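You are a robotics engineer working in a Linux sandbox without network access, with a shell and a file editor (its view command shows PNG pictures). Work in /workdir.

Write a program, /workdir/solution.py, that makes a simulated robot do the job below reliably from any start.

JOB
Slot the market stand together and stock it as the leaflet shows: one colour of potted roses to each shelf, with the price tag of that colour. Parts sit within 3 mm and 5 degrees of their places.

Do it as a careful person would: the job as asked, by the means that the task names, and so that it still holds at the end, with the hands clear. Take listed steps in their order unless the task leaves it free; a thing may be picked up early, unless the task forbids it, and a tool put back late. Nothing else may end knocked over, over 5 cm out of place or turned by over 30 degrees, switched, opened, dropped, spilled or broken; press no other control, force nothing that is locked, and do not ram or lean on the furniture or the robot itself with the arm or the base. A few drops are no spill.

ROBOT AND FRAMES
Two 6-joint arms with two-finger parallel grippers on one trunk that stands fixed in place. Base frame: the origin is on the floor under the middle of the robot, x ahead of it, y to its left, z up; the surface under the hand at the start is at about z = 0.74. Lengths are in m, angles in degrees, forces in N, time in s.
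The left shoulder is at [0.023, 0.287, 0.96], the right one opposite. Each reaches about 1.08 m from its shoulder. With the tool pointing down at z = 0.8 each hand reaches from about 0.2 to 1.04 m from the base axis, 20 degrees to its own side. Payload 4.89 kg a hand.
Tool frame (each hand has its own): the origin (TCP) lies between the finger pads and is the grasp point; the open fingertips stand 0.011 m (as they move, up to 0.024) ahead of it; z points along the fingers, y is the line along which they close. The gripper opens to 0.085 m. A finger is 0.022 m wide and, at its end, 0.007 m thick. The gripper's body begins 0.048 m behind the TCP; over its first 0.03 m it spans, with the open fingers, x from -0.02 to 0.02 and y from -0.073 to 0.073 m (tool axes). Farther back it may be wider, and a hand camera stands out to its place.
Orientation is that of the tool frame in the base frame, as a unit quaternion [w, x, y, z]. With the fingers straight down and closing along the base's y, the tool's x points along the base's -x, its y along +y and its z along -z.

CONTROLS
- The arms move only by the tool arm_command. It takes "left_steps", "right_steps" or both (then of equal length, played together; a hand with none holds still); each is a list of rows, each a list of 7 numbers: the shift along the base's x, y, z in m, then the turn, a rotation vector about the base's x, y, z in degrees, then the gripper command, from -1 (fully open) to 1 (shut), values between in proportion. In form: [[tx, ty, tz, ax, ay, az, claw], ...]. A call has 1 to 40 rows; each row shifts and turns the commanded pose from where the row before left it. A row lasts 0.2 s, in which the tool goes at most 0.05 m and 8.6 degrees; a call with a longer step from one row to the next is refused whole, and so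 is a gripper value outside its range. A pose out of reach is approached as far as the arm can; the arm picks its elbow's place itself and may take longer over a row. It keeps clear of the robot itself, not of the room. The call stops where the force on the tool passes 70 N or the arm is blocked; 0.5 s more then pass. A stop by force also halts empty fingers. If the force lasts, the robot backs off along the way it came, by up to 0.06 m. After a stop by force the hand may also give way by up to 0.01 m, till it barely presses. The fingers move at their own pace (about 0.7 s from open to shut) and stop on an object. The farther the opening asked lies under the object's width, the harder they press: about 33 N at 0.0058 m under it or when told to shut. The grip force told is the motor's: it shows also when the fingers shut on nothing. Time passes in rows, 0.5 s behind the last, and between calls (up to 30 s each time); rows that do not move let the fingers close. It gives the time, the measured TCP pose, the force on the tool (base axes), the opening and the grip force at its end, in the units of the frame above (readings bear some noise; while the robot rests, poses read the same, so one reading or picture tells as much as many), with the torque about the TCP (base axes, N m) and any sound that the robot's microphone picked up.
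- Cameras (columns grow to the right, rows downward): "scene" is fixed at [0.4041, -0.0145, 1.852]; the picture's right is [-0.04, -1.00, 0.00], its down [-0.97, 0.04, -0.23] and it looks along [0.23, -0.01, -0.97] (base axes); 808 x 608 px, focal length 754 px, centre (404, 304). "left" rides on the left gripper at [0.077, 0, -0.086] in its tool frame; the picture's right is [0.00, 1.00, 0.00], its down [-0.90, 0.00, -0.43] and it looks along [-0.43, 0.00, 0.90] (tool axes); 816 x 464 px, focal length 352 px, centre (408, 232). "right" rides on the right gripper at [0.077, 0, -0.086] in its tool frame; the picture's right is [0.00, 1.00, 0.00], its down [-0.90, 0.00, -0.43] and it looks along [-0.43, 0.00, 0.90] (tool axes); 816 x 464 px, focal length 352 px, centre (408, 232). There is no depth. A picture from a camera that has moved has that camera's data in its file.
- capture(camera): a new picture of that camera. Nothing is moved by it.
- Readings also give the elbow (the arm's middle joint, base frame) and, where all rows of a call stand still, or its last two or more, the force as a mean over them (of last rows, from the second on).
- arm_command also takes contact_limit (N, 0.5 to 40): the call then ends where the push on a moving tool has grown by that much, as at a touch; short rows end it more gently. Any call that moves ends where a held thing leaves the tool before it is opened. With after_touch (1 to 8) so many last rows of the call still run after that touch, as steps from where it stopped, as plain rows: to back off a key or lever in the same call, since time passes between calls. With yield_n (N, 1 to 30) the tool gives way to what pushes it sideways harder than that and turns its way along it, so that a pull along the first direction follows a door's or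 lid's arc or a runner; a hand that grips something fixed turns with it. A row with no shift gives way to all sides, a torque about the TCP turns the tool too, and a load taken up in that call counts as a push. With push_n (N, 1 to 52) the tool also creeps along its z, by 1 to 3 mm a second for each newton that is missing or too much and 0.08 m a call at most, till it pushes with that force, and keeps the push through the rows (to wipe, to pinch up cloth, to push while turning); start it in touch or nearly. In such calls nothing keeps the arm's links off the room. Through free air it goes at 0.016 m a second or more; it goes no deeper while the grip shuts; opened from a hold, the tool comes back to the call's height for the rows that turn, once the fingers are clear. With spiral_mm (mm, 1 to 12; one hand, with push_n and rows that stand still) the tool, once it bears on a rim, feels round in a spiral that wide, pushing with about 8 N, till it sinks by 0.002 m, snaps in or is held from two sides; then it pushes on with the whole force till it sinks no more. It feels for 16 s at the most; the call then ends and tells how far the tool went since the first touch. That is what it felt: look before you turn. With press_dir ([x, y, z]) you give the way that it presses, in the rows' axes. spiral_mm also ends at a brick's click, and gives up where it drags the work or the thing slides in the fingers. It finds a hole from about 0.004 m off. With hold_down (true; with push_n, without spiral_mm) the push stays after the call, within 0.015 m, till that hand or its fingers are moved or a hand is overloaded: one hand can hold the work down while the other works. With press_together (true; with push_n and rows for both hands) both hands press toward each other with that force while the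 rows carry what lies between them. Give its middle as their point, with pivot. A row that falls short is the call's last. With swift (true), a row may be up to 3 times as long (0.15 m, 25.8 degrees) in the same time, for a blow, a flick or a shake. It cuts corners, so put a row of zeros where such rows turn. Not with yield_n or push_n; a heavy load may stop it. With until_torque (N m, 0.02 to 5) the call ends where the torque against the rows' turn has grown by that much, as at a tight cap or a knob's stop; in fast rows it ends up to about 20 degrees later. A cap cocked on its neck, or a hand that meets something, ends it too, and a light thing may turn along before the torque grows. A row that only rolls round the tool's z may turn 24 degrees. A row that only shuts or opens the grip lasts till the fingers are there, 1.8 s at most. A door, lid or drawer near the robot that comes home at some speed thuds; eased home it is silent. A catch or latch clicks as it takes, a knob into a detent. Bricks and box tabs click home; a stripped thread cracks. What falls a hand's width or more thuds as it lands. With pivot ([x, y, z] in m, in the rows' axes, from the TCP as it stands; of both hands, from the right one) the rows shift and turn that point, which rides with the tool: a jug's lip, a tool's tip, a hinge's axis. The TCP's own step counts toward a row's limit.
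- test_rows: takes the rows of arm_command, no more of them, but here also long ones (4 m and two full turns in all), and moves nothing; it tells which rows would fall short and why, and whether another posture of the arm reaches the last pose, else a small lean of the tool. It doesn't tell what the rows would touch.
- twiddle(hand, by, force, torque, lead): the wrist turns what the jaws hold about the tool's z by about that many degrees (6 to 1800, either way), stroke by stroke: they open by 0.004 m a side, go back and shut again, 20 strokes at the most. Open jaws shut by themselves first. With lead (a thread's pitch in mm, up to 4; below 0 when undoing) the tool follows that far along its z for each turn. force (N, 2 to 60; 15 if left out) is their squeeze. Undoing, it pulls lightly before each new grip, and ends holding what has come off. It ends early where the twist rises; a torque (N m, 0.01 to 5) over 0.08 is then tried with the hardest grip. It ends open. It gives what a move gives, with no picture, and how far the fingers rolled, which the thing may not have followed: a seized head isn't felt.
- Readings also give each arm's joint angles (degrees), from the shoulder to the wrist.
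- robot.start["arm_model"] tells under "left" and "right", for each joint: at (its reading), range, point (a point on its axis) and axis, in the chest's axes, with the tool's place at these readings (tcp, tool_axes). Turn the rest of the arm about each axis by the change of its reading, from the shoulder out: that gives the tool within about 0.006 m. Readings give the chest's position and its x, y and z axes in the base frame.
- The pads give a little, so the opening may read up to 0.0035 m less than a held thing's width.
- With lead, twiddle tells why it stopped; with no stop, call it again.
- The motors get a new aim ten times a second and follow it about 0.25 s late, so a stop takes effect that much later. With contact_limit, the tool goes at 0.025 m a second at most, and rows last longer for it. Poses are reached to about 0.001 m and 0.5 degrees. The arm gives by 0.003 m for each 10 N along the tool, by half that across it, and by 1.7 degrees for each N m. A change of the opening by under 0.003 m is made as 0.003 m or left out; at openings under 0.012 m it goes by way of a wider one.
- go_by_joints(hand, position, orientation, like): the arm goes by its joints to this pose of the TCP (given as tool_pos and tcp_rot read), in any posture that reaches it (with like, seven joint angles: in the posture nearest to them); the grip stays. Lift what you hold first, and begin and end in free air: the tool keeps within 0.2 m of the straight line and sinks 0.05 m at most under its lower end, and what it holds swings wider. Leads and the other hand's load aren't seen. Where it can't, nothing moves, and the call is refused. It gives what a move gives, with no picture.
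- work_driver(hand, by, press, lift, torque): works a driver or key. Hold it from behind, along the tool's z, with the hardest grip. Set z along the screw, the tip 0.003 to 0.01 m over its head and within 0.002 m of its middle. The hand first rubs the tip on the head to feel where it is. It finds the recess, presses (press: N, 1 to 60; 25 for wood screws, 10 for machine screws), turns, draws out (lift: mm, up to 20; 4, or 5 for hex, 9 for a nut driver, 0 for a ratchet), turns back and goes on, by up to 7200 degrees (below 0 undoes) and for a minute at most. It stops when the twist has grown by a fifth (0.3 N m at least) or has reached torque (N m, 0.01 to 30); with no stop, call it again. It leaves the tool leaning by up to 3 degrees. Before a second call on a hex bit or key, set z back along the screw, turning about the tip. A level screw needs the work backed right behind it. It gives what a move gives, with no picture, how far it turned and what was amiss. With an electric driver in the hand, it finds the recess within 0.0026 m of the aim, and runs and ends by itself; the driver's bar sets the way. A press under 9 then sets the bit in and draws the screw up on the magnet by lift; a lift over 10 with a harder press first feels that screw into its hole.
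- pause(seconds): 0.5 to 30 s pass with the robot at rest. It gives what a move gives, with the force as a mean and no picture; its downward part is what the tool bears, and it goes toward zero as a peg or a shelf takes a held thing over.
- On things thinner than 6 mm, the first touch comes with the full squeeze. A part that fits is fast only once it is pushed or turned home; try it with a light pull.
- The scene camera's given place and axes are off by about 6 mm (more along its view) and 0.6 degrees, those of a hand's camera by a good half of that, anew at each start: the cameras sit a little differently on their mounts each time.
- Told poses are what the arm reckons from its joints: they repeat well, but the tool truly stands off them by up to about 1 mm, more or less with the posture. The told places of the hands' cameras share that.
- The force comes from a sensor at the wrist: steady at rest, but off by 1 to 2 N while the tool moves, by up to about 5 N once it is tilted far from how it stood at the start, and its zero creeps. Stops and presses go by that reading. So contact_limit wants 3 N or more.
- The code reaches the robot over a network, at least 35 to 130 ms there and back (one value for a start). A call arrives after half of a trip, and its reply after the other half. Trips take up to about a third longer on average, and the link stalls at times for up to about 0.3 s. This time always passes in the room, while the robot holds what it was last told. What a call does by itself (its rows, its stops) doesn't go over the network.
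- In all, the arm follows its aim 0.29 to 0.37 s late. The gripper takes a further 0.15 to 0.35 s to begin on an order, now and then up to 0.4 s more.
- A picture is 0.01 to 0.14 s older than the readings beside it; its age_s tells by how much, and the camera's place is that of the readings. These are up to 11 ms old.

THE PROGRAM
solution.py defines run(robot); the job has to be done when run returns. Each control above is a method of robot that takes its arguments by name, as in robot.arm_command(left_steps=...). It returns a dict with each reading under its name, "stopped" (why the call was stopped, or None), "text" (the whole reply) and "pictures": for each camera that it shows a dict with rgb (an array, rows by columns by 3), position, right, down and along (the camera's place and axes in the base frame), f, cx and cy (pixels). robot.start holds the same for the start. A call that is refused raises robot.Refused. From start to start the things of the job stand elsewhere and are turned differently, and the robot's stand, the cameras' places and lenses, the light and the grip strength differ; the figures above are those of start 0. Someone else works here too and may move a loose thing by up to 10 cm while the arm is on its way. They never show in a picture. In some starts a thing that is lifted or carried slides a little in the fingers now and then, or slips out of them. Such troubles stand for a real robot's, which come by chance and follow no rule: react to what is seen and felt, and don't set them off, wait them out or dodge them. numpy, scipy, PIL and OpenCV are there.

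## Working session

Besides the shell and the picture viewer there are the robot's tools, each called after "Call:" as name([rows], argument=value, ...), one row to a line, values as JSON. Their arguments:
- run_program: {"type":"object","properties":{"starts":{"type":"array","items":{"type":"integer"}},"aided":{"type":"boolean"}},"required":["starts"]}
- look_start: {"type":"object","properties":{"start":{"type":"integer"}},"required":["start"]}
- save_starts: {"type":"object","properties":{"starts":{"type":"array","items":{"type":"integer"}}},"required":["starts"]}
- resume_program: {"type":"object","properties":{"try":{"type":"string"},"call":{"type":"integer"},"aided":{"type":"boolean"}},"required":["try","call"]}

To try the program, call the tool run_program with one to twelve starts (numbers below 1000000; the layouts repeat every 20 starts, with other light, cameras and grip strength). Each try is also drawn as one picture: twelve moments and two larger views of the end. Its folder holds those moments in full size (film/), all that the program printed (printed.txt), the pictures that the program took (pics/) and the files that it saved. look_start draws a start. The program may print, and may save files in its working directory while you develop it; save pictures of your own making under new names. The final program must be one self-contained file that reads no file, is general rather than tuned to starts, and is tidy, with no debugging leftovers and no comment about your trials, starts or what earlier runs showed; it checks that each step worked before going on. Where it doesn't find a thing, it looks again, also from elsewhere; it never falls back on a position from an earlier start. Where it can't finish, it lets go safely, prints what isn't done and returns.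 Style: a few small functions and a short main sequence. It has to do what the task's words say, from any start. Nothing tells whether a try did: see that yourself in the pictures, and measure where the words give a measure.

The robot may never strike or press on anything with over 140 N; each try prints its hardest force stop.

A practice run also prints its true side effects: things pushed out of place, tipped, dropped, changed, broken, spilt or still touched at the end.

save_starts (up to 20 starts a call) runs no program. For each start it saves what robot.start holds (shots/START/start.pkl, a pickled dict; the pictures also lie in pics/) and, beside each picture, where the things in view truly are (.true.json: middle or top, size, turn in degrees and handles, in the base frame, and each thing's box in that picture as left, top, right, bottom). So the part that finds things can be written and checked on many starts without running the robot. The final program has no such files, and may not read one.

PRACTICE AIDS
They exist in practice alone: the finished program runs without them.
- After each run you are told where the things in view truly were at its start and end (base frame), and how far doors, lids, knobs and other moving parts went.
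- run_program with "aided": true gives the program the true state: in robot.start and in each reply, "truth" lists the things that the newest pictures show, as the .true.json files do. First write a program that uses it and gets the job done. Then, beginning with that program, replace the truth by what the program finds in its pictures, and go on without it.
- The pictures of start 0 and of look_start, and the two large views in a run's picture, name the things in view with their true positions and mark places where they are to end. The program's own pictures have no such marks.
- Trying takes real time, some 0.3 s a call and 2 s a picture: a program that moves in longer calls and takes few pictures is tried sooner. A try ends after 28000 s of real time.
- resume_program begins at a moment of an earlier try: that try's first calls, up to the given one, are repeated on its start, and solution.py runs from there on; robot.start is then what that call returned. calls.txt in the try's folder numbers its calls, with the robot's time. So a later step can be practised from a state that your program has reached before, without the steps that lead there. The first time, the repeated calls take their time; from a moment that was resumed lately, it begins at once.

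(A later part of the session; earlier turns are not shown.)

```bash
cd /workdir && cat src/10_geometry.py src/20_vision.py
```

```text
import itertools

import cv2
import numpy as np
from scipy.spatial.transform import Rotation

MM = 0.001
TABLE = 0.74
TRAY = TABLE + 0.018


# ---------------------------------------------------------------- poses

def shift(x=0.0, y=0.0, z=0.0):
    T = np.eye(4)
    T[:3, 3] = x, y, z
    return T


def turn(axis, degrees):
    T = np.eye(4)
    T[:3, :3] = Rotation.from_euler(axis, degrees, degrees=True).as_matrix()
    return T


def nudge(six):
    """The pose for a shift (m) and a rotation vector (degrees)."""
    T = shift(*six[:3])
    T[:3, :3] = Rotation.from_rotvec(six[3:], degrees=True).as_matrix()
    return T


def as_six(T):
    return np.r_[T[:3, 3], Rotation.from_matrix(T[:3, :3]).as_rotvec(degrees=True)]


def step_to(a, b):
    """The shift and the turn, in the base's axes, that take pose a to pose b."""
    return np.r_[b[:3, 3] - a[:3, 3], as_six(b @ inv(a))[3:]]


def stepped(T, step):
    return shift(*T[:3, 3]) @ nudge(step) @ shift(*-T[:3, 3]) @ T


def raised(T, height):
    return shift(z=height) @ T


def apply(T, points):
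    return np.asarray(points, float) @ T[:3, :3].T + T[:3, 3]


def heading(T):
    return np.degrees(np.arctan2(T[1, 0], T[0, 0]))


def unit(v):
    return v / np.maximum(np.linalg.norm(v, axis=-1, keepdims=True), 1e-12)


inv = np.linalg.inv
DOWN = turn('y', 180)


# ---------------------------------------------------------------- shapes of the kit (mm)

def box(u0, u1, v0, v1):
    return [(u0, v0), (u1, v0), (u1, v1), (u0, v1)]


def slot(u, v, du, dv):
    return box(u - du / 2, u + du / 2, v - dv / 2, v + dv / 2)[::-1]


def disc(u, v, radius):
    return [(u + radius * np.cos(a), v + radius * np.sin(a)) for a in np.linspace(0, 2 * np.pi, 28, endpoint=False)]


def rounded(du, dv, radius):
    corners = [(1, 1), (-1, 1), (-1, -1), (1, -1)]
    return [(su * (du / 2 - radius) + radius * np.cos(a), sv * (dv / 2 - radius) + radius * np.sin(a))
            for k, (su, sv) in enumerate(corners) for a in np.linspace(k, k + 1, 5) * np.pi / 2]


class Plate:
    """A part cut from sheet: an outline and holes in the sheet's (u, v), between two depths w.

    `axes` names the part's axes that u, v and w run along. Cut edges are dark and faces are light;
    `pale` tells which stretches of the outline are light as well.
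    """

    def __init__(self, rings, depths, axes='xyz', pale=lambda u, v: False, pitch=2.5):
        self.rings = [np.array(ring, float) * MM for ring in rings]
        self.depths = np.array(depths, float) * MM
        self.basis = np.eye(3)[['xyz'.index(a) for a in axes]]
        self.starts = np.vstack(self.rings)
        self.ends = np.vstack([np.roll(ring, -1, 0) for ring in self.rings])
        rows = [row for ring in self.rings for row in self._edge_samples(ring, pale, pitch * MM)]
        vectors = np.array([row[:6] for row in rows]) @ self.basis
        self.points, self.tangents = vectors[:, 0], vectors[:, 1]
        self.normals, self.inwards = vectors[:, 2:4], vectors[:, 4:6]
        self.light = np.array([row[6] for row in rows])

    def _edge_samples(self, ring, pale, pitch):
        """Points on the edges, each with its tangent and the normal, inward way and tone of its two faces."""
        w = np.array([0.0, 0.0, 1.0])
        corners = np.c_[ring, np.zeros(len(ring))]
        for a, b, c in zip(corners, np.roll(corners, -1, 0), np.roll(corners, -2, 0)):
            t, t2, length = unit(b - a), unit(c - b), np.linalg.norm(b - a)
            out, tone = np.cross(t, w), pale(*(a + b)[:2] / 2 / MM)
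            count = int(np.clip(length / pitch, 1, 8 + length / (4 * pitch)))
            for s, (depth, up) in itertools.product((np.arange(count) + 1) / (count + 1), zip(self.depths, (-1, 1))):
                yield a + s * (b - a) + depth * w, t, up * w, out, -out, -up * w, (True, tone)
            if t @ t2 < 0.5:
                for s in (0.35, 0.5, 0.65):
                    depth = self.depths @ (s, 1 - s)
                    yield b + depth * w, w, out, np.cross(t2, w), -t, t2, (tone, pale(*(b + c)[:2] / 2 / MM))

    def hides(self, eye, points):
        """Which points the part hides from the eye; all in the part's frame."""
        eye, points = self.basis @ eye, points @ self.basis.T
        ray = points - eye
        reach = 1 - 0.6 * MM / np.linalg.norm(ray, axis=1)
        span = (self.depths - eye[2]) / np.where(np.abs(ray[:, 2:]) < 1e-9, 1e-9, ray[:, 2:])
        near, far = np.maximum(span.min(1), 0), np.minimum(span.max(1), reach)
        covered = np.zeros(len(points), bool)
        through = near < far
        p = (eye[:2] + ray[:, :2] * near[:, None])[through, None]
        d = (ray[:, :2] * (far - near)[:, None])[through, None]
        a, e = self.starts - p, self.ends - self.starts
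        det = d[..., 0] * e[:, 1] - d[..., 1] * e[:, 0] + 1e-18
        along_ray = (a[..., 0] * e[:, 1] - a[..., 1] * e[:, 0]) / det
        along_edge = (a[..., 0] * d[..., 1] - a[..., 1] * d[..., 0]) / det
        met = (along_edge >= 0) & (along_edge < 1) & (along_ray > 0)
        covered[through] = (met.sum(1) % 2 == 1) | (met & (along_ray < 1)).any(1)
        return covered


class Group:
    """Several parts, each with its pose, taken as one rigid shape."""

    def __init__(self, parts):
        self.parts = parts
        self.points = np.vstack([apply(T, shape.points) for shape, T in parts])
        self.tangents, self.normals, self.inwards = (
            np.vstack([getattr(shape, name) @ T[:3, :3].T for shape, T in parts])
            for name in ('tangents', 'normals', 'inwards'))
        self.light = np.vstack([shape.light for shape, _ in parts])

    def hides(self, eye, points):
        return hidden(self.parts, eye, points)


def hidden(things, eye, points):
    """Which points any of the things, each a shape with its pose, hides from the eye."""
    covered = np.zeros(len(points), bool)
    for shape, T in things:
        covered[~covered] = shape.hides(apply(inv(T), eye), apply(inv(T), points[~covered]))
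    return covered


SIDE_X = 110
FOOT_SLOT_Y = (-50, 50)
STEP_Y, STEP_Z = (-62, -12, 38), (26, 62, 98)
POST_Y, POST_Z = 76, 170
HOLE_X, TAG_X = (-74, -21, 32), 78


def side_outline():
    ring = [(-87, 0)]
    for y in FOOT_SLOT_Y:
        ring += [(y - 15, 0), (y - 15, -11), (y + 15, -11), (y + 15, 0)]
    ring += [(89, 0), (89, POST_Z), (POST_Y + 3.1, POST_Z), (POST_Y + 3.1, POST_Z - 14), (POST_Y - 3.1, POST_Z - 14),
             (POST_Y - 3.1, POST_Z), (63, POST_Z)]
    for y, z in zip(STEP_Y[::-1], STEP_Z[::-1]):
        ring += [(y + 25, z), (y + 10, z), (y + 10, z + 6.5), (y - 10, z + 6.5), (y - 10, z), (y - 25, z)]
    return ring


def sign_top(x):
    return 36 + 12 * np.sqrt(1 - (x / 126) ** 2)


def sign_outline():
    ring = [(-126, 0)]
    for x in (-SIDE_X, SIDE_X):
        ring += [(x - 3.2, 0), (x - 3.2, 10), (x + 3.2, 10), (x + 3.2, 0)]
    return ring + [(126, 0)] + [(x, sign_top(x)) for x in np.linspace(126, -126, 29)]


def on_side_tab(u, v):
    return v < -1 or any(abs(u - y) < 11 and v > z + 1 for y, z in zip(STEP_Y, STEP_Z))


FOOT = Plate([rounded(256, 196, 8)] + [slot(x, y, 6.2, 30.2) for x in (-SIDE_X, SIDE_X) for y in FOOT_SLOT_Y], (-18, 0))
SIDE = Plate([side_outline()], (-3, 3), 'yzx', on_side_tab)
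SHELF = Plate([rounded(252, 45, 4), slot(-SIDE_X, 0, 6.5, 20.5), slot(SIDE_X, 0, 6.5, 20.5), slot(TAG_X, 0, 20.3, 3.3)]
              + [disc(x, 0, 13.9)[::-1] for x in HOLE_X], (0, 6))
SIGN = Plate([sign_outline()], (-3, 3), 'xzy')
TAG = Plate([[(-18, 0), (-10, 0), (-10, -9), (10, -9), (10, 0), (18, 0), (18, 28), (-18, 28)]], (-1.5, 1.5), 'xzy',
            lambda u, v: True, pitch=1.5)
ROSE = Plate([disc(0, 0, 16)], (18, 47))
ROSE_HEAD = 38 * MM


# ---------------------------------------------------------------- the gripper's shape

CAMERA_MOUNT = shift(0.077, 0, -0.086) @ turn('y', -25.53) @ turn('z', 90)


def finger_reach(gap):
    """How far the fingertips stand ahead of the grasp point at this opening."""
    return np.sqrt(57.15 ** 2 - (gap / MM / 2 - 4.9) ** 2) * MM - 0.0328


def finger_boxes(gap):
    """Boxes round both fingers at this opening, in the tool's frame: (box, axis, low or high)."""
    tip, half = finger_reach(gap) / MM, gap / MM / 2
    one = np.array([[(-11, 11), (half, half + 7), (tip - 6, tip)],
                    [(-11, 11), (half, half + 13), (tip - 39, tip - 6)],
                    [(-15, 15), (half, half + 30), (tip - 59, tip - 39)],
                    [(-20, 20), (0.6 * half, min(half + 45, 73)), (-62, tip - 59)]])
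    other = one.copy()
    other[:, 1] = -one[:, 1, ::-1]
    return np.vstack([one, other]) * MM


BODY_BOXES = np.array([[(-20, 20), (-73, 73), (-80, -48)], [(-42, 42), (-42, 42), (-190, -75)],
                       [(-56, 97), (-24, 24), (-120, -78)]]) * MM


# ---------------------------------------------------------------- pictures

TINTS = {'red': lambda r, g, b: r - np.maximum(g, b),
         'yellow': lambda r, g, b: np.minimum(r, g) - b,
         'purple': lambda r, g, b: b - g}


class View:
    """A hand camera's picture. `lens` is that camera's mounting error, shared by all its pictures."""

    def __init__(self, picture, lens, gap):
        self.rgb = np.asarray(picture['rgb'], np.float32)
        self.told = shift(*picture['position'])
        axes = np.column_stack([picture['right'], picture['down'], picture['along']])
        self.told[:3, :3] = Rotation.from_matrix(axes).as_matrix()
        self.f, self.centre = picture['f'], np.array([picture['cx'], picture['cy']]) - 0.5
        self.lens, self.tool = lens, self.told @ inv(CAMERA_MOUNT)
        self.tones = {}
        self.free = np.zeros(self.rgb.shape[:2], np.uint8)
        self.free[2:-6, 2:-2] = 1
        for block in finger_boxes(gap) + (-0.7 * MM, 0.7 * MM):
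            pixels = self.project(apply(self.tool, list(itertools.product(*block))))
            cv2.fillConvexPoly(self.free, cv2.convexHull(pixels.round().astype(np.int32)), 0)

    @property
    def pose(self):
        return self.told @ nudge(self.lens)

    @property
    def eye(self):
        return self.pose[:3, 3]

    def tone(self, colour):
        """An image in which things of this colour are bright; about 0 to 1."""
        if colour not in self.tones:
            if colour in TINTS:
                rgb = cv2.GaussianBlur(self.rgb, (0, 0), 0.8)
                image = TINTS[colour](*rgb.transpose(2, 0, 1)) / (rgb.max(2) + 8)
            else:
                light = (self.rgb[..., 2 if colour == 'white' else 1:] / 255) ** 2.2
                image = cv2.GaussianBlur(light.mean(2), (0, 0), 0.7)
            self.tones[colour] = image
        return self.tones[colour]

    def project(self, points, pose=None):
        local = apply(inv(self.pose if pose is None else pose), points)
        return self.centre + self.f * local[..., :2] / np.maximum(local[..., 2:], 1e-3)

    def rays(self, pixels):
        flat = (np.asarray(pixels, float) - self.centre) / self.f
        return unit(np.concatenate([flat, np.ones_like(flat[..., :1])], -1) @ self.pose[:3, :3].T)

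    def sample(self, colour, pixels):
        """The tone at these pixels; nan outside the picture and on the fingers."""
        grid = np.clip(pixels, -9, 9999).astype(np.float32).reshape(len(pixels), -1, 2)
        values = cv2.remap(self.tone(colour), grid, None, cv2.INTER_LINEAR)
        values[cv2.remap(self.free, grid, None, cv2.INTER_NEAREST) == 0] = np.nan
        return values.reshape(pixels.shape[:-1])


def contrast(inside, outside, colour):
    return inside - outside if colour in TINTS else (inside - outside) / (inside + outside + 0.03)


# ---------------------------------------------------------------- fitting a shape's edges to pictures

def visible_edges(view, shape, T, colour, others):
    """The shape's edge points in sight, their normals in the picture and the sign of the contrast due there."""
    eye = apply(inv(T), view.eye)
    facing = np.einsum('nfk,nk->nf', shape.normals, unit(eye - shape.points)) > 0.02
    keep = facing.any(1) & ~(facing.all(1) & (shape.light[:, 0] == shape.light[:, 1]))
    keep[keep] = ~hidden([(shape, T), *others], view.eye, apply(T, shape.points[keep]))
    index = np.flatnonzero(keep)
    face = np.where(facing[index, 0], 0, 1)
    points = shape.points[index]
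    pixels = view.project(apply(T, points))
    along = unit(view.project(apply(T, points + MM * shape.tangents[index])) - pixels)
    inward = view.project(apply(T, points + MM * shape.inwards[index, face])) - pixels
    across = along[:, ::-1] * (1, -1)
    across *= np.where((across * inward).sum(1) < 0, -1, 1)[:, None]
    sign = np.where(shape.light[index, face], 1, -1)
    if colour not in TINTS:
        shaded = shape.normals[index, face] @ T[2, :3] < 0.7
        sign[shaded & (sign > 0) & ~facing[index].all(1)] = 0
    return points, pixels, across, sign


def match_edges(view, shape, T, colour, others, reach):
    """For each edge point in sight, the best edge within `reach` pixels across it, and that edge's strength."""
    points, pixels, across, sign = visible_edges(view, shape, T, colour, others)
    if not len(points):
        return points, pixels, across, np.zeros(0)
    steps = np.arange(-reach - 1, reach + 1.25, 0.5)
    lines = pixels[:, None, None] + steps[:, None, None] * across[:, None, None] \
        + np.array([-1.0, 0, 1])[:, None] * (across[:, ::-1] * (1, -1))[:, None, None]
    profile = view.sample(colour, lines).mean(2)
    seen = ~np.isnan(profile).any(1)
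    points, pixels, across, sign, profile = (a[seen] for a in (points, pixels, across, sign, profile))
    slope = profile[:, 2:] - profile[:, :-2]
    if colour not in TINTS:
        slope /= 2 * profile.mean(1, keepdims=True) + 0.03
    strength = np.where(sign[:, None] == 0, np.abs(slope), sign[:, None] * slope)
    steps = steps[1:-1]
    peak = (strength[:, 1:-1] >= strength[:, :-2]) & (strength[:, 1:-1] > strength[:, 2:])
    best = 1 + (peak * strength[:, 1:-1] * np.exp(-0.7 * (steps[1:-1] / reach) ** 2)).argmax(1)
    rows = np.arange(len(best))
    before, top, after = (strength[rows, best + k] for k in (-1, 0, 1))
    offset = steps[best] + 0.25 * np.clip((after - before) / np.maximum(2 * top - before - after, 1e-6), -1, 1)
    return points, pixels + offset[:, None] * across, across, np.where(peak[rows, best - 1], top, 0)


def solve(residuals, x, spread, weight, tolerance, rounds=3):
    """Robust least squares from x on; `spread` tells how far each unknown is expected to lie from zero."""
    x, free = x.copy(), np.flatnonzero(spread)
    for _ in range(rounds):
        r = residuals(x)
        J = np.column_stack([(residuals(x + 1e-4 * spread * np.eye(len(x))[k]) - r) / 1e-4 for k in free])
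        w = weight / (1 + (r / tolerance) ** 2) ** 2
        step = np.linalg.solve(J.T @ (J * w[:, None]) + np.eye(len(free)), -J.T @ (w * r) - x[free] / spread[free])
        x[free] += step * spread[free]
    return x


def fit(views, shape, guess, spread, colour='wood', others=(), reaches=(8, 5, 3, 2, 2), lens_spread=(0,) * 6):
    """Refine a shape's pose on its edges. Returns the pose and the share of its edges in sight that were found.

    `spread` gives the guess's doubt along and about the shape's own axes (mm, degrees). With `lens_spread`
    the camera's mounting error is refined as well.
    """
    spread = np.r_[spread, lens_spread] * np.tile([MM, MM, MM, 1, 1, 1], 2)
    x = np.r_[np.zeros(6), views[0].lens]
    for reach in reaches:
        found = [match_edges(view, shape, guess @ nudge(x[:6]), colour, others, reach) for view in views]
        strength = np.concatenate([f[3] for f in found])
        if len(strength) < 15:
            return guess, 0.0

        def residuals(x):
            T = guess @ nudge(x[:6])
            poses = [view.told @ nudge(x[6:]) if spread[6:].any() else view.pose for view in views]
            return np.concatenate([((view.project(apply(T, points), pose) - pixels) * across).sum(1)
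                                   for view, pose, (points, pixels, across, _) in zip(views, poses, found)])

        x = solve(residuals, x, spread, np.clip(strength / 0.15, 0, 1) ** 2, 0.6 * reach)
        views[0].lens[:] = x[6:]
    return guess @ nudge(x[:6]), float(np.mean((np.abs(residuals(x)) < 1.0) & (strength > 0.03)))


# ---------------------------------------------------------------- searching the table

def contrast_maps(views, colour, xs, ys, z, cell):
    """Over a level grid, the mean contrast across an edge for each of 16 ways that it may face."""
    grid = np.stack([*np.meshgrid(xs, ys, indexing='ij'), np.full((len(xs), len(ys)), z)], -1)
    total, count = np.zeros((2, 8) + grid.shape[:2], np.float32)
    for view in views:
        image = view.sample(colour, view.project(grid))
        for k in range(8):
            dx, dy = np.cos(k * np.pi / 8), np.sin(k * np.pi / 8)
            inside, outside = (cv2.warpAffine(image, np.array([[1, 0, -s * dy], [0, 1, -s * dx]]), image.shape[::-1])
                               for s in (1, -1))
            step = np.clip(contrast(inside, outside, colour) / 0.3, -1, 1)
            total[k] += np.nan_to_num(step)
            count[k] += ~np.isnan(step)
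    mean = total / np.maximum(count, min(len(views), 2))
    return np.vstack([mean, -mean])


def search(views, shape, rest, area, colour='wood', count=6, cell=3 * MM):
    """Likely poses, the best first, of a shape that rests as `rest` does with its origin over the area."""
    index, face = np.nonzero(shape.normals @ rest[2, :3] > 0.9)
    some = np.linspace(0, len(index) - 1, 100).astype(int)
    index, face = index[some], face[some]
    points = apply(rest, shape.points[index])
    lighter = shape.inwards[index, face] @ rest[:3, :3].T * np.where(shape.light[index, face], 1, -1)[:, None]
    radius = np.linalg.norm(points[:, :2], axis=1).max()
    pad = int(radius / cell) + 2
    xs, ys = (np.arange(low - pad * cell, high + pad * cell, cell) for low, high in area)
    levels, level = np.unique(np.round(points[:, 2] / 0.004), return_inverse=True)
    maps = [contrast_maps(views, colour, xs, ys, points[level == k, 2].mean(), cell) for k in range(len(levels))]
    n, m = len(xs) - 2 * pad, len(ys) - 2 * pad
    best, best_yaw = np.zeros((2, n, m), np.float32)
    for yaw in np.arange(0, 360, np.degrees(1.3 * cell / radius)):
        cells = pad + np.round(apply(turn('z', yaw), points)[:, :2] / cell).astype(int)
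        ways = np.round((np.degrees(np.arctan2(lighter[:, 1], lighter[:, 0])) + yaw) / 22.5).astype(int) % 16
        score = np.zeros((n, m), np.float32)
        for (i, j), k, way in zip(cells, level, ways):
            score += maps[k][way, i:i + n, j:j + m]
        best_yaw[score > best] = yaw
        best = np.maximum(best, score)
    poses = []
    for _ in range(count):
        i, j = np.unravel_index(best.argmax(), best.shape)
        poses.append(shift(xs[pad + i], ys[pad + j]) @ turn('z', best_yaw[i, j]) @ rest)
        cv2.circle(best, (int(j), int(i)), int(0.025 / cell), 0, -1)
    return poses


def patches(view, colour):
    """The patches of this colour that are wholly in sight: the ray to each, and its two half axes in radians."""
    mask = cv2.morphologyEx(((view.tone(colour) > 0.48) * view.free).astype(np.uint8), cv2.MORPH_CLOSE, np.ones((3, 3)))
    count, labels = cv2.connectedComponents(mask)
    rim = cv2.erode(view.free, np.ones((3, 3))) == 0
    found = []
    for k in set(range(1, count)) - set(labels[rim]):
        rays = view.rays(np.argwhere(labels == k)[:, ::-1])
        if len(rays) > 40:
            weights = (rays @ view.pose[:3, 2]) ** 3
            variances = np.linalg.eigvalsh(np.cov(rays.T, aweights=weights))
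            found.append((unit(weights @ rays), 2 * np.sqrt(variances[:0:-1])))
    return found


def meeting_point(eyes, rays):
    across = np.eye(3) - np.einsum('ni,nj->nij', rays, rays)
    return np.linalg.solve(across.sum(0), np.einsum('nij,nj->i', across, eyes))


def spots(views, colour, least, most):
    """Points over the table where several views see a patch whose half axes lie between these sizes (mm)."""
    sights = [(view.eye, *patch) for view in views for patch in patches(view, colour)]
    if len(sights) < 2:
        return []
    eyes, rays, sizes = map(np.array, zip(*sights))

    def witnesses(point):
        size = sizes * np.linalg.norm(point - eyes, axis=1, keepdims=True) / MM
        miss = np.linalg.norm(np.cross(point - eyes, rays), axis=1)
        return set(np.flatnonzero((miss < 3.5 * MM) & (size > least).all(1) & (size < most).all(1)))

    pairs = [list(pair) for pair in itertools.combinations(range(len(rays)), 2)]
    points = [meeting_point(eyes[pair], rays[pair]) for pair in pairs if rays[pair[0]] @ rays[pair[1]] < 0.99]
    groups = [witnesses(point) for point in points if TABLE - 0.005 < point[2] < TABLE + 0.2]
    found = []
    while groups and len(best := max(groups, key=len)) > 1:
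        found.append(meeting_point(eyes[list(best)], rays[list(best)]))
        groups = [group for group in groups if not group & best]
    return found


def table_end(view, side):
    """How far out to this side the view shows the table's wood."""
    xs, ys = np.arange(0.56, 0.9, 0.02), np.arange(-0.2, 1.0, 0.005)
    grid = np.stack(np.broadcast_arrays(xs, side * ys[:, None], TABLE), -1)
    tone = view.sample('yellow', view.project(grid))
    seen = (~np.isnan(tone)).sum(1) > 2
    profile = np.nanmedian(tone[seen], axis=1)
    return ys[seen][profile > 0.7 * np.percentile(profile, 85)].max()
```

```bash
cd /workdir && cat src/30_hand.py src/40_kinds.py
```

```text
# ---------------------------------------------------------------- arms

LINK_RADIUS = 0.07
STILL = np.zeros(6)


class Trouble(Exception):
    """A step that did not work."""


class Chain:
    """An arm's kinematics, for telling beforehand whether it reaches a pose and where its joints then are."""

    def __init__(self, model, start):
        chest = shift(*start['chest position'])
        chest[:3, :3] = np.transpose(start['chest axes'])
        used = [k for k, axis in enumerate(model['axis']) if any(axis)]
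        self.home, self.limits = np.array(model['at'])[used], np.array(model['range'])[used]
        self.points = apply(chest, model['point'])[used]
        self.axes = unit(np.array(model['axis'])[used] @ chest[:3, :3].T)
        self.tool = shift(*model['tcp'])
        self.tool[:3, :3] = Rotation.from_matrix(np.transpose(model['tool_axes'])).as_matrix()
        self.tool = chest @ self.tool

    def forward(self, angles):
        """The tool's pose at these joint angles, and the joints' places and axes."""
        T, points, axes = np.eye(4), [], []
        turns = Rotation.from_rotvec(self.axes * (angles - self.home)[:, None], degrees=True).as_matrix()
        for point, axis, R in zip(self.points, self.axes, turns):
            points.append(apply(T, point))
            axes.append(T[:3, :3] @ axis)
            joint = shift(*(point - R @ point))
            joint[:3, :3] = R
            T = T @ joint
        return T @ self.tool, np.array(points), np.array(axes)

    def solve(self, target):
        """Joint angles for a pose, in the arm's present posture; None if it is out of reach."""
        angles = self.home.copy()
        for _ in range(30):
            T, points, axes = self.forward(angles)
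            error = np.r_[target[:3, 3] - T[:3, 3], Rotation.from_matrix(target[:3, :3] @ T[:3, :3].T).as_rotvec()]
            if np.abs(error).max() < 2e-4:
                angles[-1] = (angles[-1] + 180) % 360 - 180
                return angles
            J = np.hstack([np.cross(axes, T[:3, 3] - points), axes]).T
            step = np.degrees(J.T @ np.linalg.solve(J @ J.T + 1e-4 * np.eye(6), error))
            angles += step * min(1, 30 / max(np.abs(step[:-1]).max(), 1))
        return None


class Hand:
    """One arm with its gripper and camera. `aim` is the commanded pose, which the arm follows in coarse steps."""

    def __init__(self, robot, name):
        self.robot, self.name, self.side = robot, name, 1 if name == 'left' else -1
        self.chain = Chain(robot.start['arm_model'][name], robot.start)
        self.lens, self.claw = np.zeros(6), -1.0
        self.bound = (self.side * self.chain.points[:, 1]).max() + LINK_RADIUS
        self._read(robot.start)
        self.aim = self.pose

    def _read(self, reply):
        w, x, y, z = reply[self.name + '_tcp_rot']
        self.pose = shift(*reply[self.name + '_tool_pos'])
        self.pose[:3, :3] = Rotation.from_quat([x, y, z, w]).as_matrix()
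        self.force = np.array(reply[self.name + '_ft_force'])
        self.gap = reply[self.name + '_finger_gap']
        self.reply = reply

    def wrist(self, target):
        """The places of the wrist's three joints with the tool at this pose."""
        return self.chain.forward(self.chain.solve(target))[1][3:]

    def ease(self, *targets):
        """The least room, in degrees, that the joints have left at these poses.

        It is negative where a pose is out of reach or takes the arm past the table's end, where a wall may stand.
        """
        room = 90.0
        for target in targets:
            angles = self.chain.solve(target)
            if angles is None or (self.side * self.chain.forward(angles)[1][2:, 1]).max() + LINK_RADIUS > self.bound:
                return -1.0
            limits = self.chain.limits
            room = min(room, angles[4] - 15, 165 - angles[4], *(angles - limits[:, 0]), *(limits[:, 1] - angles))
        return room

    def path(self, *poses, pace=0.045):
        """The poses, row by row, on straight lines through these; the wrist turns the way that its range allows."""
        rows = []
        for a, b in zip(poses, poses[1:]):
            stops = [a, b]
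            if np.linalg.norm(step_to(a, b)[3:]) > 60:
                ends = [self.chain.solve(a), self.chain.solve(b)]
                if ends[0] is not None and ends[1] is not None:
                    stops.insert(1, self.chain.forward(np.mean(ends, 0))[0])
                    stops[1][:3, 3] = (a[:3, 3] + b[:3, 3]) / 2
            for start, end in zip(stops, stops[1:]):
                leg = step_to(start, end)
                count = int(np.ceil(max(np.linalg.norm(leg[:3]) / pace, np.linalg.norm(leg[3:]) / 8.4) - 1e-6))
                rows += [stepped(start, leg * (k + 1) / count) for k in range(count)]
        return rows

    def send(self, steps, **options):
        """Play rows of shifts and turns with the present grip. Returns why the call was stopped, if it was."""
        for k in range(0, len(steps), 40):
            rows = [[*map(float, step), self.claw] for step in steps[k:k + 40]]
            self._read(self.robot.arm_command(**{self.name + '_steps': rows}, **options))
            for step in steps[k:k + 40]:
                self.aim = stepped(self.aim, step)
            lag = step_to(self.aim, self.pose)
            astray = self.reply['stopped'] or 'push_n' in options or np.linalg.norm(lag[:3]) > 5 * MM
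            self.aim = self.pose if astray else stepped(self.aim, 0.15 * lag)
            if self.reply['stopped']:
                return self.reply['stopped']
        return None

    def go(self, *targets, pace=0.045, rest=1, **options):
        """Move through the poses, `pace` metres a row at most, and stand for `rest` rows."""
        poses = [self.aim] + self.path(self.aim, *targets, pace=pace)
        return self.send([step_to(a, b) for a, b in zip(poses, poses[1:])] + [STILL] * rest, **options)

    def grip(self, gap):
        claw = float(np.clip(1 - 2 * gap / 0.085, -1, 1))
        if claw != self.claw:
            self.claw = claw
            self.send([STILL])

    def look(self):
        return View(self.robot.capture(camera=self.name)['pictures'][self.name], self.lens, self.gap)


def viewpoint(point, distance, yaw=0.0, lean=0.0):
    """The tool pose whose camera looks at a point from this distance; `lean` tips the view toward the horizon."""
    tool = turn('z', yaw) @ turn('y', -lean) @ DOWN
    camera = tool @ CAMERA_MOUNT
    return shift(*(np.asarray(point) - distance * camera[:3, 2] - camera[:3, 3])) @ tool


# ---------------------------------------------------------------- the kinds of things, and how each is seen

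AREA = (0.40, 1.05), (-0.80, 0.70)
FIRM, SLID = (0.4, 0.5, 0.2, 0.3, 0.1, 0.7), (4, 0.5, 4, 0.5, 4, 0.7)


def grasps(points, spins, tilts, width):
    """Tool poses in a thing's frame, with the fingertips at one of the points (mm), each with its cost.

    At spin 0 the fingers close along the thing's y. Points and spins are listed from the best on.
    """
    return [(0.3 * i + 0.3 * j + abs(tilt) / 25,
             shift(*np.array(point) * MM) @ turn('z', spin) @ turn('y', tilt) @ DOWN @ shift(z=-finger_reach(width)))
            for (i, point), (j, spin), tilt in itertools.product(enumerate(points), enumerate(spins), tilts)]


class Board:
    """A flat part of the kit, known by its edges."""

    def __init__(self, name, shape, rest, width, opening, depth, holds, twins=(), colour='wood'):
        self.name, self.shape, self.rest, self.colour = name, shape, rest, colour
        self.width, self.opening, self.depth = width * MM, opening * MM, depth * MM
        self.grasps, self.twins = grasps(*holds, self.width), [np.eye(4), *twins]
        self.squeezed = max(self.width - 6 * MM, 0)

    def guesses(self, views):
        return search(views, self.shape, shift(z=self.rest), AREA, count=8)

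    def find(self, views, others):
        """The poses of all things of this kind that the views show, the surest first."""
        fits = [fit(views, self.shape, T, (5, 5, 1, 0, 0, 3), self.colour, others) for T in self.guesses(views)]
        found = []
        for T, share in sorted(fits, key=lambda pair: -pair[1]):
            if share > 0.6 and all(np.linalg.norm(T[:3, 3] - other[:3, 3]) > 0.03 for other in found):
                found.append(T)
        return found

    def confirm(self, view, guess, others):
        """The thing's pose, if the view shows it about where it was; else None."""
        T, share = fit([view], self.shape, guess, (2, 2, 0.5, 0, 0, 1), self.colour, others)
        return T if share > 0.5 else None

    def in_hand(self, view, held):
        """The thing's pose in the tool's frame, which is about `held`; None if it is not seen there."""
        shape = Group([(self.shape, held)])
        T, share = fit([view], shape, view.tool, SLID, self.colour, reaches=(12, 8, 5, 3, 2))
        T, share = fit([view], shape, view.tool, FIRM, self.colour, reaches=(5, 3, 2))
        return inv(view.tool) @ T @ held if share > 0.4 else None


class Tag(Board):
    """A price tag. Its two ends are taken, since the sign leaves no room to take it by its faces."""

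    def __init__(self, colour):
        super().__init__(colour + ' tag', TAG, TRAY, 36, 42, 10, ([(0, 0, 22.5)], (90, -90), (0, -15, 15)), colour=colour)
        self.squeezed = self.width - 3 * MM

    def guesses(self, views):
        return [shift(*point[:2], self.rest) @ turn('z', yaw) for point in spots(views, self.colour, (18.5, 0), (30, 22))
                if abs(point[2] - self.rest - 0.014) < 0.008 for yaw in range(-160, -10, 14)]


class Rose:
    """A potted rose, known by its coloured head and white pot. It is taken gently by the pot's collar."""

    shape, width, opening, squeezed, depth = ROSE, 32 * MM, 42 * MM, 29 * MM, 18 * MM
    grasps = grasps([(0, 0, 19.5)], (90, -90, 50, 130), (0,), width)
    twins = [turn('z', yaw) for yaw in range(0, 360, 15)]

    def __init__(self, colour):
        self.name, self.colour = colour + ' rose', colour

    def find(self, views, others):
        return [self._pose(views, head) for head in spots(views, self.colour, (11.5, 10), (18.5, 17.5))]

    def _pose(self, views, head):
        """The pose of the rose with its head at this point: standing, or lying with its pot to some side."""
        angles = np.radians(np.arange(0, 360, 4))
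        ways = np.c_[np.cos(angles), np.sin(angles), 0 * angles]
        rings = [view.sample('white', view.project(head + 0.029 * ways)) for view in views
                 if unit(view.eye - head)[2] > 0.75]
        rings = [ring / np.median(ring) for ring in rings if not np.isnan(ring).any()]
        if head[2] < TABLE + 0.045 and rings:
            pot = np.maximum(np.quantile(rings, 0.25, axis=0) - 1.3, 0)
            if head[2] < TABLE + 0.026 or (pot > 0).sum() > 6:
                x, y, _ = -pot ** 0.5 @ ways
                head = np.r_[head[:2], (TABLE if head[2] < TABLE + 0.026 else TRAY) + self.width / 2]
                return shift(*head) @ turn('z', np.degrees(np.arctan2(y, x))) @ turn('y', 90) @ shift(z=-ROSE_HEAD)
        return shift(*head[:2], TABLE if head[2] < TABLE + 0.047 else TRAY)

    def _sighted(self, view, guess, normal, within):
        """The guess, shifted in the plane with this normal to where the view shows a head; None if none is near."""
        head = apply(guess, (0, 0, ROSE_HEAD))
        shifts = [view.eye + ray * ((head - view.eye) @ normal) / (ray @ normal) - head
                  for ray, size in patches(view, self.colour)
                  if 9 * MM < size[1] * np.linalg.norm(head - view.eye) < 18 * MM]
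        best = min(shifts, key=np.linalg.norm, default=None)
        return None if best is None or np.linalg.norm(best) > within else shift(*best) @ guess

    def confirm(self, view, guess, others):
        return self._sighted(view, guess, np.array([0, 0, 1]), 5 * MM)

    def in_hand(self, view, held):
        return held


FOOT_BOARD = Board('foot', FOOT, TRAY, 18, 30, 0, ((), (), ()))
SIDE_BOARD = Board('side', SIDE, TRAY, 6, 20, 12, ([(0, 29, 80)], (90,), (0, -15, 15, -30)))
SHELF_BOARD = Board('shelf', SHELF, TRAY + 0.012, 45, 58, 8,
                    ([(0, 0, -3), (40, 0, -3), (-40, 0, -3)], (0, 180), (0, -15, 15, -30, 30)))
SIGN_BOARD = Board('sign', SIGN, TRAY, 6, 20, 24,
                   ([(0, 0, 28), (45, 0, 28), (-45, 0, 28)], (0, 180), (0, -15, 15, -30, 30)), [turn('z', 180)])
COLOURS = 'yellow', 'red', 'purple'
ROSES = {colour: Rose(colour) for colour in COLOURS}
TAGS = {colour: Tag(colour) for colour in COLOURS}


def leaflet():
    """The leaflet's steps in their order: each thing, and its place in the frame of the foot."""
    shelves = [shift(0, y * MM, z * MM) for y, z in zip(STEP_Y, STEP_Z)]
    frame = [(SIDE_BOARD, shift(x * MM)) for x in (-SIDE_X, SIDE_X)] + [(SHELF_BOARD, T) for T in shelves]
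    frame.append((SIGN_BOARD, shift(0, POST_Y * MM, (POST_Z - 24) * MM)))
    stock = []
    for colour, shelf in list(zip(COLOURS, shelves))[::-1]:
        stock += [(ROSES[colour], shelf @ shift(x * MM, 0, -12 * MM)) for x in HOLE_X]
        stock.append((TAGS[colour], shelf @ shift(TAG_X * MM, 0, 6 * MM)))
    return frame, stock
```

```bash
cd /workdir && cat src/50_room.py src/60_steps.py dev/trace.py dev/x5.py dev/build.sh
```

```text
# ---------------------------------------------------------------- the table as a whole

STATIONS = (0.56, 0.24), (0.72, 0.36), (0.54, 0.42), (0.77, 0.20), (0.74, 0.52), (0.60, 0.55), (0.66, 0.05)
CIRCLING = (0, 0, 0.32), (-45, 15, 0.27), (-100, 0, 0.27), (0, 25, 0.30), (55, 5, 0.27)
LENS_SPREAD = (3.5, 3.5, 7, 0.4, 0.4, 0.4)


def gripper_boxes(gap):
    return np.vstack([finger_boxes(gap), BODY_BOXES])


def clearance(boxes, poses, cloud):
    """The least distance from the points to boxes that ride with the tool through these poses."""
    least = 0.1
    for T in poses:
        local = apply(inv(T), cloud[np.linalg.norm(cloud - T[:3, 3], axis=1) < 0.25])[:, None]
        outside = np.maximum(np.maximum(boxes[..., 0] - local, local - boxes[..., 1]), 0)
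        lowest = T[2, 3] + (boxes * T[2, :3, None]).min(2).sum(1).min()
        least = min(least, np.linalg.norm(outside, axis=2).min(initial=1), lowest - TABLE)
    return least


class Room:
    """What is known of the table, and the ways to learn more and to move over it."""

    def __init__(self, robot):
        self.left, self.right = self.hands = Hand(robot, 'left'), Hand(robot, 'right')
        self.stand = None
        self.built = []
        self.loose = {}

    def frame(self):
        """The stand's wooden parts so far, as one shape."""
        return Group([(kind.shape, T) for kind, T in self.built if kind.colour == 'wood'])

    def things(self, but=None):
        """Every known thing's shape and pose."""
        return [(kind.shape, self.stand @ T) for kind, T in self.built] \
            + [(kind.shape, T) for kind, poses in self.loose.items() for T in poses if T is not but]

    def cloud(self, but=None):
        return np.vstack([np.zeros((0, 3))] + [apply(T, shape.points) for shape, T in self.things(but)])

    def park(self, hand):
        spot = shift(0.42, hand.side * 0.35, 1.1) @ DOWN
        if np.linalg.norm(step_to(hand.aim, spot)[:3]) > 0.02:
            self._cross(hand, spot)

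    def travel(self, hand, target, load=()):
        """Take a hand to a pose, over everything on the way, with the other one parked."""
        self.park(self.left if hand is self.right else self.right)
        self._cross(hand, target, load)

    def _cross(self, hand, target, load=()):
        boxes, cloud = gripper_boxes(hand.gap), self.cloud()
        if len(load):
            boxes = np.vstack([boxes, [np.c_[load.min(0), load.max(0)]]])
        hang = -min((boxes * T[2, :3, None]).min(2).sum(1).min() for T in (hand.aim, target))
        for height in TRAY + hang + np.arange(0.07, 0.24, 0.015):
            ends = [raised(T, max(height - T[2, 3], 0)) for T in (hand.aim, target)]
            if self.built and clearance(boxes, [ends[0]] + hand.path(*ends, pace=0.025), cloud) > 0.015:
                break
        stopped = hand.go(*ends, target)
        if stopped:
            raise Trouble(f'the {hand.name} arm {stopped}')

    def look_from(self, hand, target):
        self.travel(hand, target)
        return hand.look()

    def overview(self, hand, stations):
        """Views of the hand's side of the table from high up; they also show where the table ends."""
        views = []
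        for x, y in stations:
            target = shift(x, hand.side * y, 1.08) @ turn('y', 10) @ DOWN
            if hand.ease(target) > 5:
                views.append(self.look_from(hand, target))
                hand.bound = max(hand.bound, table_end(views[-1], hand.side) + 0.02)
        return views

    def take_stock(self, views, wanted):
        """Note where the views show the wanted kinds. Tells whether there are as many as wanted."""
        for kind in dict.fromkeys(wanted):
            self.loose[kind] = []
            seated = [(self.stand @ T)[:3, 3] for other, T in self.built if other is kind]
            found = [T for T in kind.find(views, self.things())
                     if all(np.linalg.norm(T[:2, 3] - point[:2]) > 0.01 for point in seated)]
            self.loose[kind] = found[:wanted.count(kind)]
        return all(len(self.loose[kind]) == wanted.count(kind) for kind in wanted)

    def survey(self, wanted, views=()):
        """Look over the table from more and more places until the wanted things are all found."""
        views = list(views)
        rounds = itertools.product((self.right, self.left), (STATIONS[:4], STATIONS[4:]))
        while not (views and self.take_stock(views, wanted)):
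            hand, stations = next(rounds, (None, None))
            if hand is None:
                return
            views += self.overview(hand, stations)

    def find_foot(self, hand, views):
        """Find the foot. It looks the same both ways round, so its front is the side toward the right arm."""
        for station in STATIONS[::-1]:
            for T in FOOT_BOARD.find(views[-1:], ()):
                toward = self.right.chain.points[0] - T[:3, 3]
                return T if T[:3, 1] @ toward < 0 else T @ turn('z', 180)
            views += self.overview(hand, [station])
        raise Trouble('the foot is not to be seen')

    def calibrate(self, hand):
        """Find the foot, and learn the camera's mounting error by looking at it from all round."""
        views = self.overview(hand, [STATIONS[0], STATIONS[1], STATIONS[3]])
        for _ in range(3):
            foot, circle = self.find_foot(hand, views), []
            for yaw, lean, distance in CIRCLING:
                targets = [viewpoint(apply(foot, (0, 0, 0)) + 0.03 * turn('z', hand.side * yaw)[:3, 0], distance,
                                     hand.side * yaw, lean + more) for more in (0, 10, 20)]
                circle += [self.look_from(hand, T) for T in [T for T in targets if hand.ease(T) > 10][:1]]
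            foot, _ = fit(circle, FOOT, foot, (10, 10, 3, 0, 0, 2), reaches=(14, 10, 6, 3, 2), lens_spread=LENS_SPREAD)
            foot, share = fit(circle + views[-1:], FOOT, foot, (5, 5, 3, 0, 0, 1), reaches=(4, 3, 2), lens_spread=LENS_SPREAD)
            if share > 0.75:
                self.stand = foot
                return views + circle
            hand.lens[:] = 0
            views = self.overview(hand, STATIONS[3:4])
        raise Trouble(f'the {hand.name} camera gives no clear view of the foot')

    def sight_stand(self, view, load=()):
        """Correct the stand's pose from a view."""
        stock = [(kind.shape, self.stand @ T) for kind, T in self.built if kind.colour != 'wood']
        T, share = fit([view], self.frame(), self.stand, (3, 3, 1, 0.2, 0.2, 1), others=stock + list(load))
        if share < 0.5:
            raise Trouble('the stand is not where it was')
        self.stand = T


# ---------------------------------------------------------------- picking and placing

LOOK_HEIGHT = 0.06


def strain(hand, pose, gap, cloud):
    """How awkward it is to come straight down to a pose with this opening; infinite if it can't be done."""
    ease = hand.ease(pose, raised(pose, 0.1))
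    if ease < 4:
        return np.inf
    room = clearance(gripper_boxes(gap), [raised(pose, h) for h in np.arange(0, 0.1, 0.015)], cloud)
    return max(25 - ease, 0) / 10 + max(0.006 - room, 0) / 0.002 + (10 if room <= 0 else 0)


def plan(room, kind, goal):
    """Choose the thing to take, the hand, how to count the thing's turn, and the grasp."""
    options = []
    for hand, (cost, grasp) in itertools.product(room.hands, kind.grasps):
        cost += strain(hand, goal @ grasp, kind.opening, room.cloud())
        for pose, twin in itertools.product(room.loose[kind], kind.twins):
            across = max(0, -hand.side * (pose[1, 3] - room.stand[1, 3])) / 0.1
            turning = np.linalg.norm(step_to(pose @ twin, goal)[3:]) / 180
            options.append((cost + across + turning, hand, pose, twin, grasp))
    best, choice = np.inf, None
    for cost, hand, pose, twin, grasp in sorted(options, key=lambda option: option[0]):
        if cost >= best:
            break
        cost += strain(hand, pose @ twin @ grasp, kind.opening, room.cloud(but=pose))
        if cost < best:
            best, choice = cost, (hand, pose, twin, grasp)
    if choice is None:
        raise Trouble(f'no {kind.name} is within reach')
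    return choice


def pick(room, kind, hand, pose, twin, grasp):
    """Look at the thing once more and take it. Returns its pose in the tool's frame."""
    hand.grip(kind.opening)
    view = room.look_from(hand, raised(pose @ twin @ grasp, LOOK_HEIGHT))
    seen = kind.confirm(view, pose, room.things(but=pose))
    if seen is None:
        raise Trouble(f'the {kind.name} is not where it was')
    room.loose[kind] = [T for T in room.loose[kind] if T is not pose]
    target = seen @ twin @ grasp
    hand.go(raised(target, 0.035), rest=0)
    if hand.go(target, pace=0.005, contact_limit=6):
        raise Trouble(f'the fingers met something beside the {kind.name}')
    hand.grip(kind.squeezed)
    if abs(hand.gap - kind.width) > 4 * MM:
        raise Trouble(f'the fingers did not close on the {kind.name}')
    held = inv(grasp)
    held[[0, 2], 3] = (inv(hand.pose) @ seen @ twin)[[0, 2], 3]
    return held


def line_up(room, kind, hand, held, place):
    """Look at the held thing and the stand in one picture. Returns the thing's pose in the tool's frame."""
    view = hand.look()
    held = kind.in_hand(view, held)
    if held is None:
        raise Trouble(f'the {kind.name} has shifted in the fingers')
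    room.sight_stand(view, [(kind.shape, view.tool @ held)])
    return held


def insert(hand, seat, depth):
    """Lower the held thing to its seat, feeling for the way in if it catches."""
    hand.go(raised(seat, -1.5 * MM), pace=0.002, contact_limit=4)
    if hand.pose[2, 3] - seat[2, 3] > 2 * MM:
        hand.send([STILL], push_n=8, spiral_mm=3, press_dir=[0, 0, -1])
    return abs(hand.pose[2, 3] - seat[2, 3]) < 2.5 * MM


def put(room, kind, hand, held, place):
    room.travel(hand, raised(room.stand @ place @ inv(held), kind.depth + LOOK_HEIGHT), apply(held, kind.shape.points))
    held = line_up(room, kind, hand, held, place)
    hand.go(raised(room.stand @ place @ inv(held), kind.depth + 0.005))
    held = line_up(room, kind, hand, held, place)
    seat = room.stand @ place @ inv(held)
    hand.go(raised(seat, kind.depth + 0.003))
    if not insert(hand, seat, kind.depth):
        raise Trouble(f'the {kind.name} does not go in')
    hand.grip(kind.opening)
    hand.go(raised(hand.aim, 0.02), pace=0.01, rest=0)
    hand.go(raised(hand.aim, LOOK_HEIGHT))
    room.built.append((kind, place))
    view = hand.look()
    room.sight_stand(view)
    if kind.confirm(view, room.stand @ place, ()) is None:
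        print(f'the {kind.name} is not in its place')


def set_in(room, kind, place):
    hand, *choice = plan(room, kind, room.stand @ place)
    put(room, kind, hand, pick(room, kind, hand, *choice), place)


def run(robot):
    room = Room(robot)
    frame, stock = leaflet()
    views = room.calibrate(room.left)
    room.built.append((FOOT_BOARD, np.eye(4)))
    views += room.calibrate(room.right)
    room.survey([kind for kind, _ in frame], views)
    for kind, place in frame:
        set_in(room, kind, place)
    room.survey([kind for kind, _ in stock])
    for kind, place in stock:
        set_in(room, kind, place)
    for hand in room.hands:
        room.park(hand)


# ======== dev tracing
import time, os, pickle, traceback
np.set_printoptions(precision=2,suppress=True,linewidth=170)
_S={'n':0,'t':0,'room':None}
def P(*a):
    with open('log.txt','a') as f: print('[%d %.0f]'%(_S['n'],_S['t']),*a,file=f)
def mm6(T): return as_six(T)*[1e3,1e3,1e3,1,1,1]
def xyzh(T): return np.r_[T[:3,3]*1e3,heading(T)]
_NAMES={id(FOOT):'FOOT',id(SIDE):'SIDE',id(SHELF):'SHELF',id(SIGN):'SIGN',id(TAG):'TAG',id(ROSE):'ROSE'}
def _nm(shape): return _NAMES.get(id(shape)) or ('held '+_nm(shape.parts[0][0]) if shape.parts[0][0] is not FOOT else 'stand')
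_fit=fit
def fit(views,shape,guess,spread,*a,**k):
    T,q=_fit(views,shape,guess,spread,*a,**k)
    if q>0.5 or len(views)==1: P('  fit',_nm(shape),len(views),'q=%.2f'%q,'d',mm6(inv(guess)@T),'at',xyzh(T).round(1), views[0].lens*[1e3,1e3,1e3,1,1,1] if 'lens_spread' in k else '')
    return T,q
class _Robot:
    def __init__(s,r): s.r=r; s.start=r.start; s.Refused=r.Refused
    def __getattr__(s,name):
        def call(**k):
            rep=getattr(s.r,name)(**k); _S['n']+=1; _S['t']=rep.get('clock',_S['t'])
            if name=='capture': _S[k['camera']]=_S.get(k['camera'],0)+1; P('  capture',k['camera'],'#%d'%_S[k['camera']],'gap %.1f'%(1e3*_S.get('gap'+k['camera'],0.085)))
            for c in ('left','right'): _S['gap'+c]=rep.get(c+'_finger_gap',_S.get('gap'+c,0.085))
            if 'truth' in rep: _S['truth']=rep['truth']
            return rep
        return call
_send=Hand.send
def _tsend(h,steps,**o):
    r=_send(h,steps,**o)
    extra=[l for l in h.reply['text'].split('\n') if not l.startswith(('left','right','chest','clock','stopped')) and l.strip()]
    if o or r or extra or len(steps)==1: P('   ',h.name[0],len(steps),o or '',(h.pose[:3,3]*1e3).round(1),'F',h.force,'M',np.array(h.reply[h.name+'_moment']),'gap %.1f'%(h.gap*1e3),r or '',*extra)
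    return r
Hand.send=_tsend
def _wrap(name,before=None,after=None):
    f=globals()[name]
    def g(*a,**k):
        if before: before(*a,**k)
        try: r=f(*a,**k)
        except Trouble as e:
            P('TROUBLE in',name,e); raise
        if after: after(r,*a,**k)
        return r
    globals()[name]=g
def _snap(room,*a):
    _S['room']=room
    st=dict(stand=room.stand,built=[(k.name,T) for k,T in room.built],loose={k.name:v for k,v in room.loose.items()},
            hands=[(h.lens.copy(),h.claw,h.bound,h.aim,h.chain.__dict__) for h in room.hands])
    pickle.dump(st,open('state_%d.pkl'%_S['n'],'wb'))
_wrap('set_in',lambda room,kind,place:(_snap(room),P('=====',kind.name,(place[:3,3]*1e3).round())))
_wrap('plan',after=lambda r,room,kind,goal:P('  plan',r[0].name,'at',xyzh(r[1]).round(),'grasp',mm6(r[3]@DOWN).round(),'tool',mm6(r[1]@r[2]@r[3]@DOWN).round()))
_wrap('insert',lambda h,seat,*a:P('  insert err',step_to(seat,h.pose)*[1e3,1e3,1e3,1,1,1]),lambda r,h,seat,*a:P('  inserted',r,step_to(seat,h.pose)*[1e3,1e3,1e3,1,1,1]))
_ts=Room.take_stock
def _tts(room,views,wanted):
    t=time.time(); r=_ts(room,views,wanted)
    P('stock',r,len(views),'%.0fs'%(time.time()-t),{k.name:[xyzh(T).round().astype(int).tolist()+(['LYING'] if T[2,2]<0.7 else []) for T in room.loose[k]] for k in dict.fromkeys(wanted)}); return r
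Room.take_stock=_tts
_sg=Rose._sighted
def _tsg(s,view,guess,*a):
    r=_sg(s,view,guess,*a); P('  sighted',s.name,None if r is None else (r[:3,3]-guess[:3,3])*1e3); return r
Rose._sighted=_tsg
_run=run
_RESUME=None
def _restore(robot,path):
    st=pickle.load(open(path,'rb'))
    if 'arm_model' not in robot.start: robot.start['arm_model']=pickle.load(open('/workdir/shots/0/start.pkl','rb'))['arm_model']
    room=Room(robot)
    kinds={k.name:k for k in [FOOT_BOARD,SIDE_BOARD,SHELF_BOARD,SIGN_BOARD,*ROSES.values(),*TAGS.values()]}
    room.stand=st['stand']; room.built=[(kinds[n],T) for n,T in st['built']]; room.loose={kinds[n]:v for n,v in st['loose'].items()}
    for h,(lens,claw,bound,aim,ch) in zip(room.hands,st['hands']):
        h.lens[:]=lens; h.claw=claw; h.bound=bound; h.aim=aim; h.chain.__dict__.update(ch)
    return room
def _resumed(robot):
    room=_restore(robot,_RESUME); frame,stock=leaflet()
    n=len(room.built)-1
    for kind,place in frame[n:]: set_in(room,kind,place)
    if n<=6: room.survey([k for k,_ in stock])
    for kind,place in stock[max(n-6,0):]: set_in(room,kind,place)
def run(robot):
    try: (_resumed if _RESUME else _run)(_Robot(robot))
    except Exception:
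        P(traceback.format_exc()); print('EXC',traceback.format_exc()[-200:])
_RESUME='/workdir/runs/010_start0/state_90.pkl'
def insert(hand,seat,depth):
    P('  insert err',step_to(seat,hand.pose)*[1e3,1e3,1e3,1,1,1])
    f0=hand.force.copy(); m0=np.array(hand.reply[hand.name+'_moment'])
    step=0.004 if depth==18*MM else 0.002 if depth>0.02 else 0.001
    for i in range(30):
        _send(hand,[np.array([0,0,-step,0,0,0]),STILL])
        e=step_to(seat,hand.pose)*[1e3,1e3,1e3,1,1,1]
        P('     step',e,'F',hand.force-f0,'M',np.array(hand.reply[hand.name+'_moment'])-m0)
        if hand.force[2]-f0[2]>10 or e[2]<-3: break
    hand.look()
    return e[2]<2
#!/bin/bash
# build.sh [extra files]: solution.py = src/*.py + extras
cd /workdir; cat src/*.py "$@" > solution.py; python3 -c "import ast;ast.parse(open('solution.py').read())"
```

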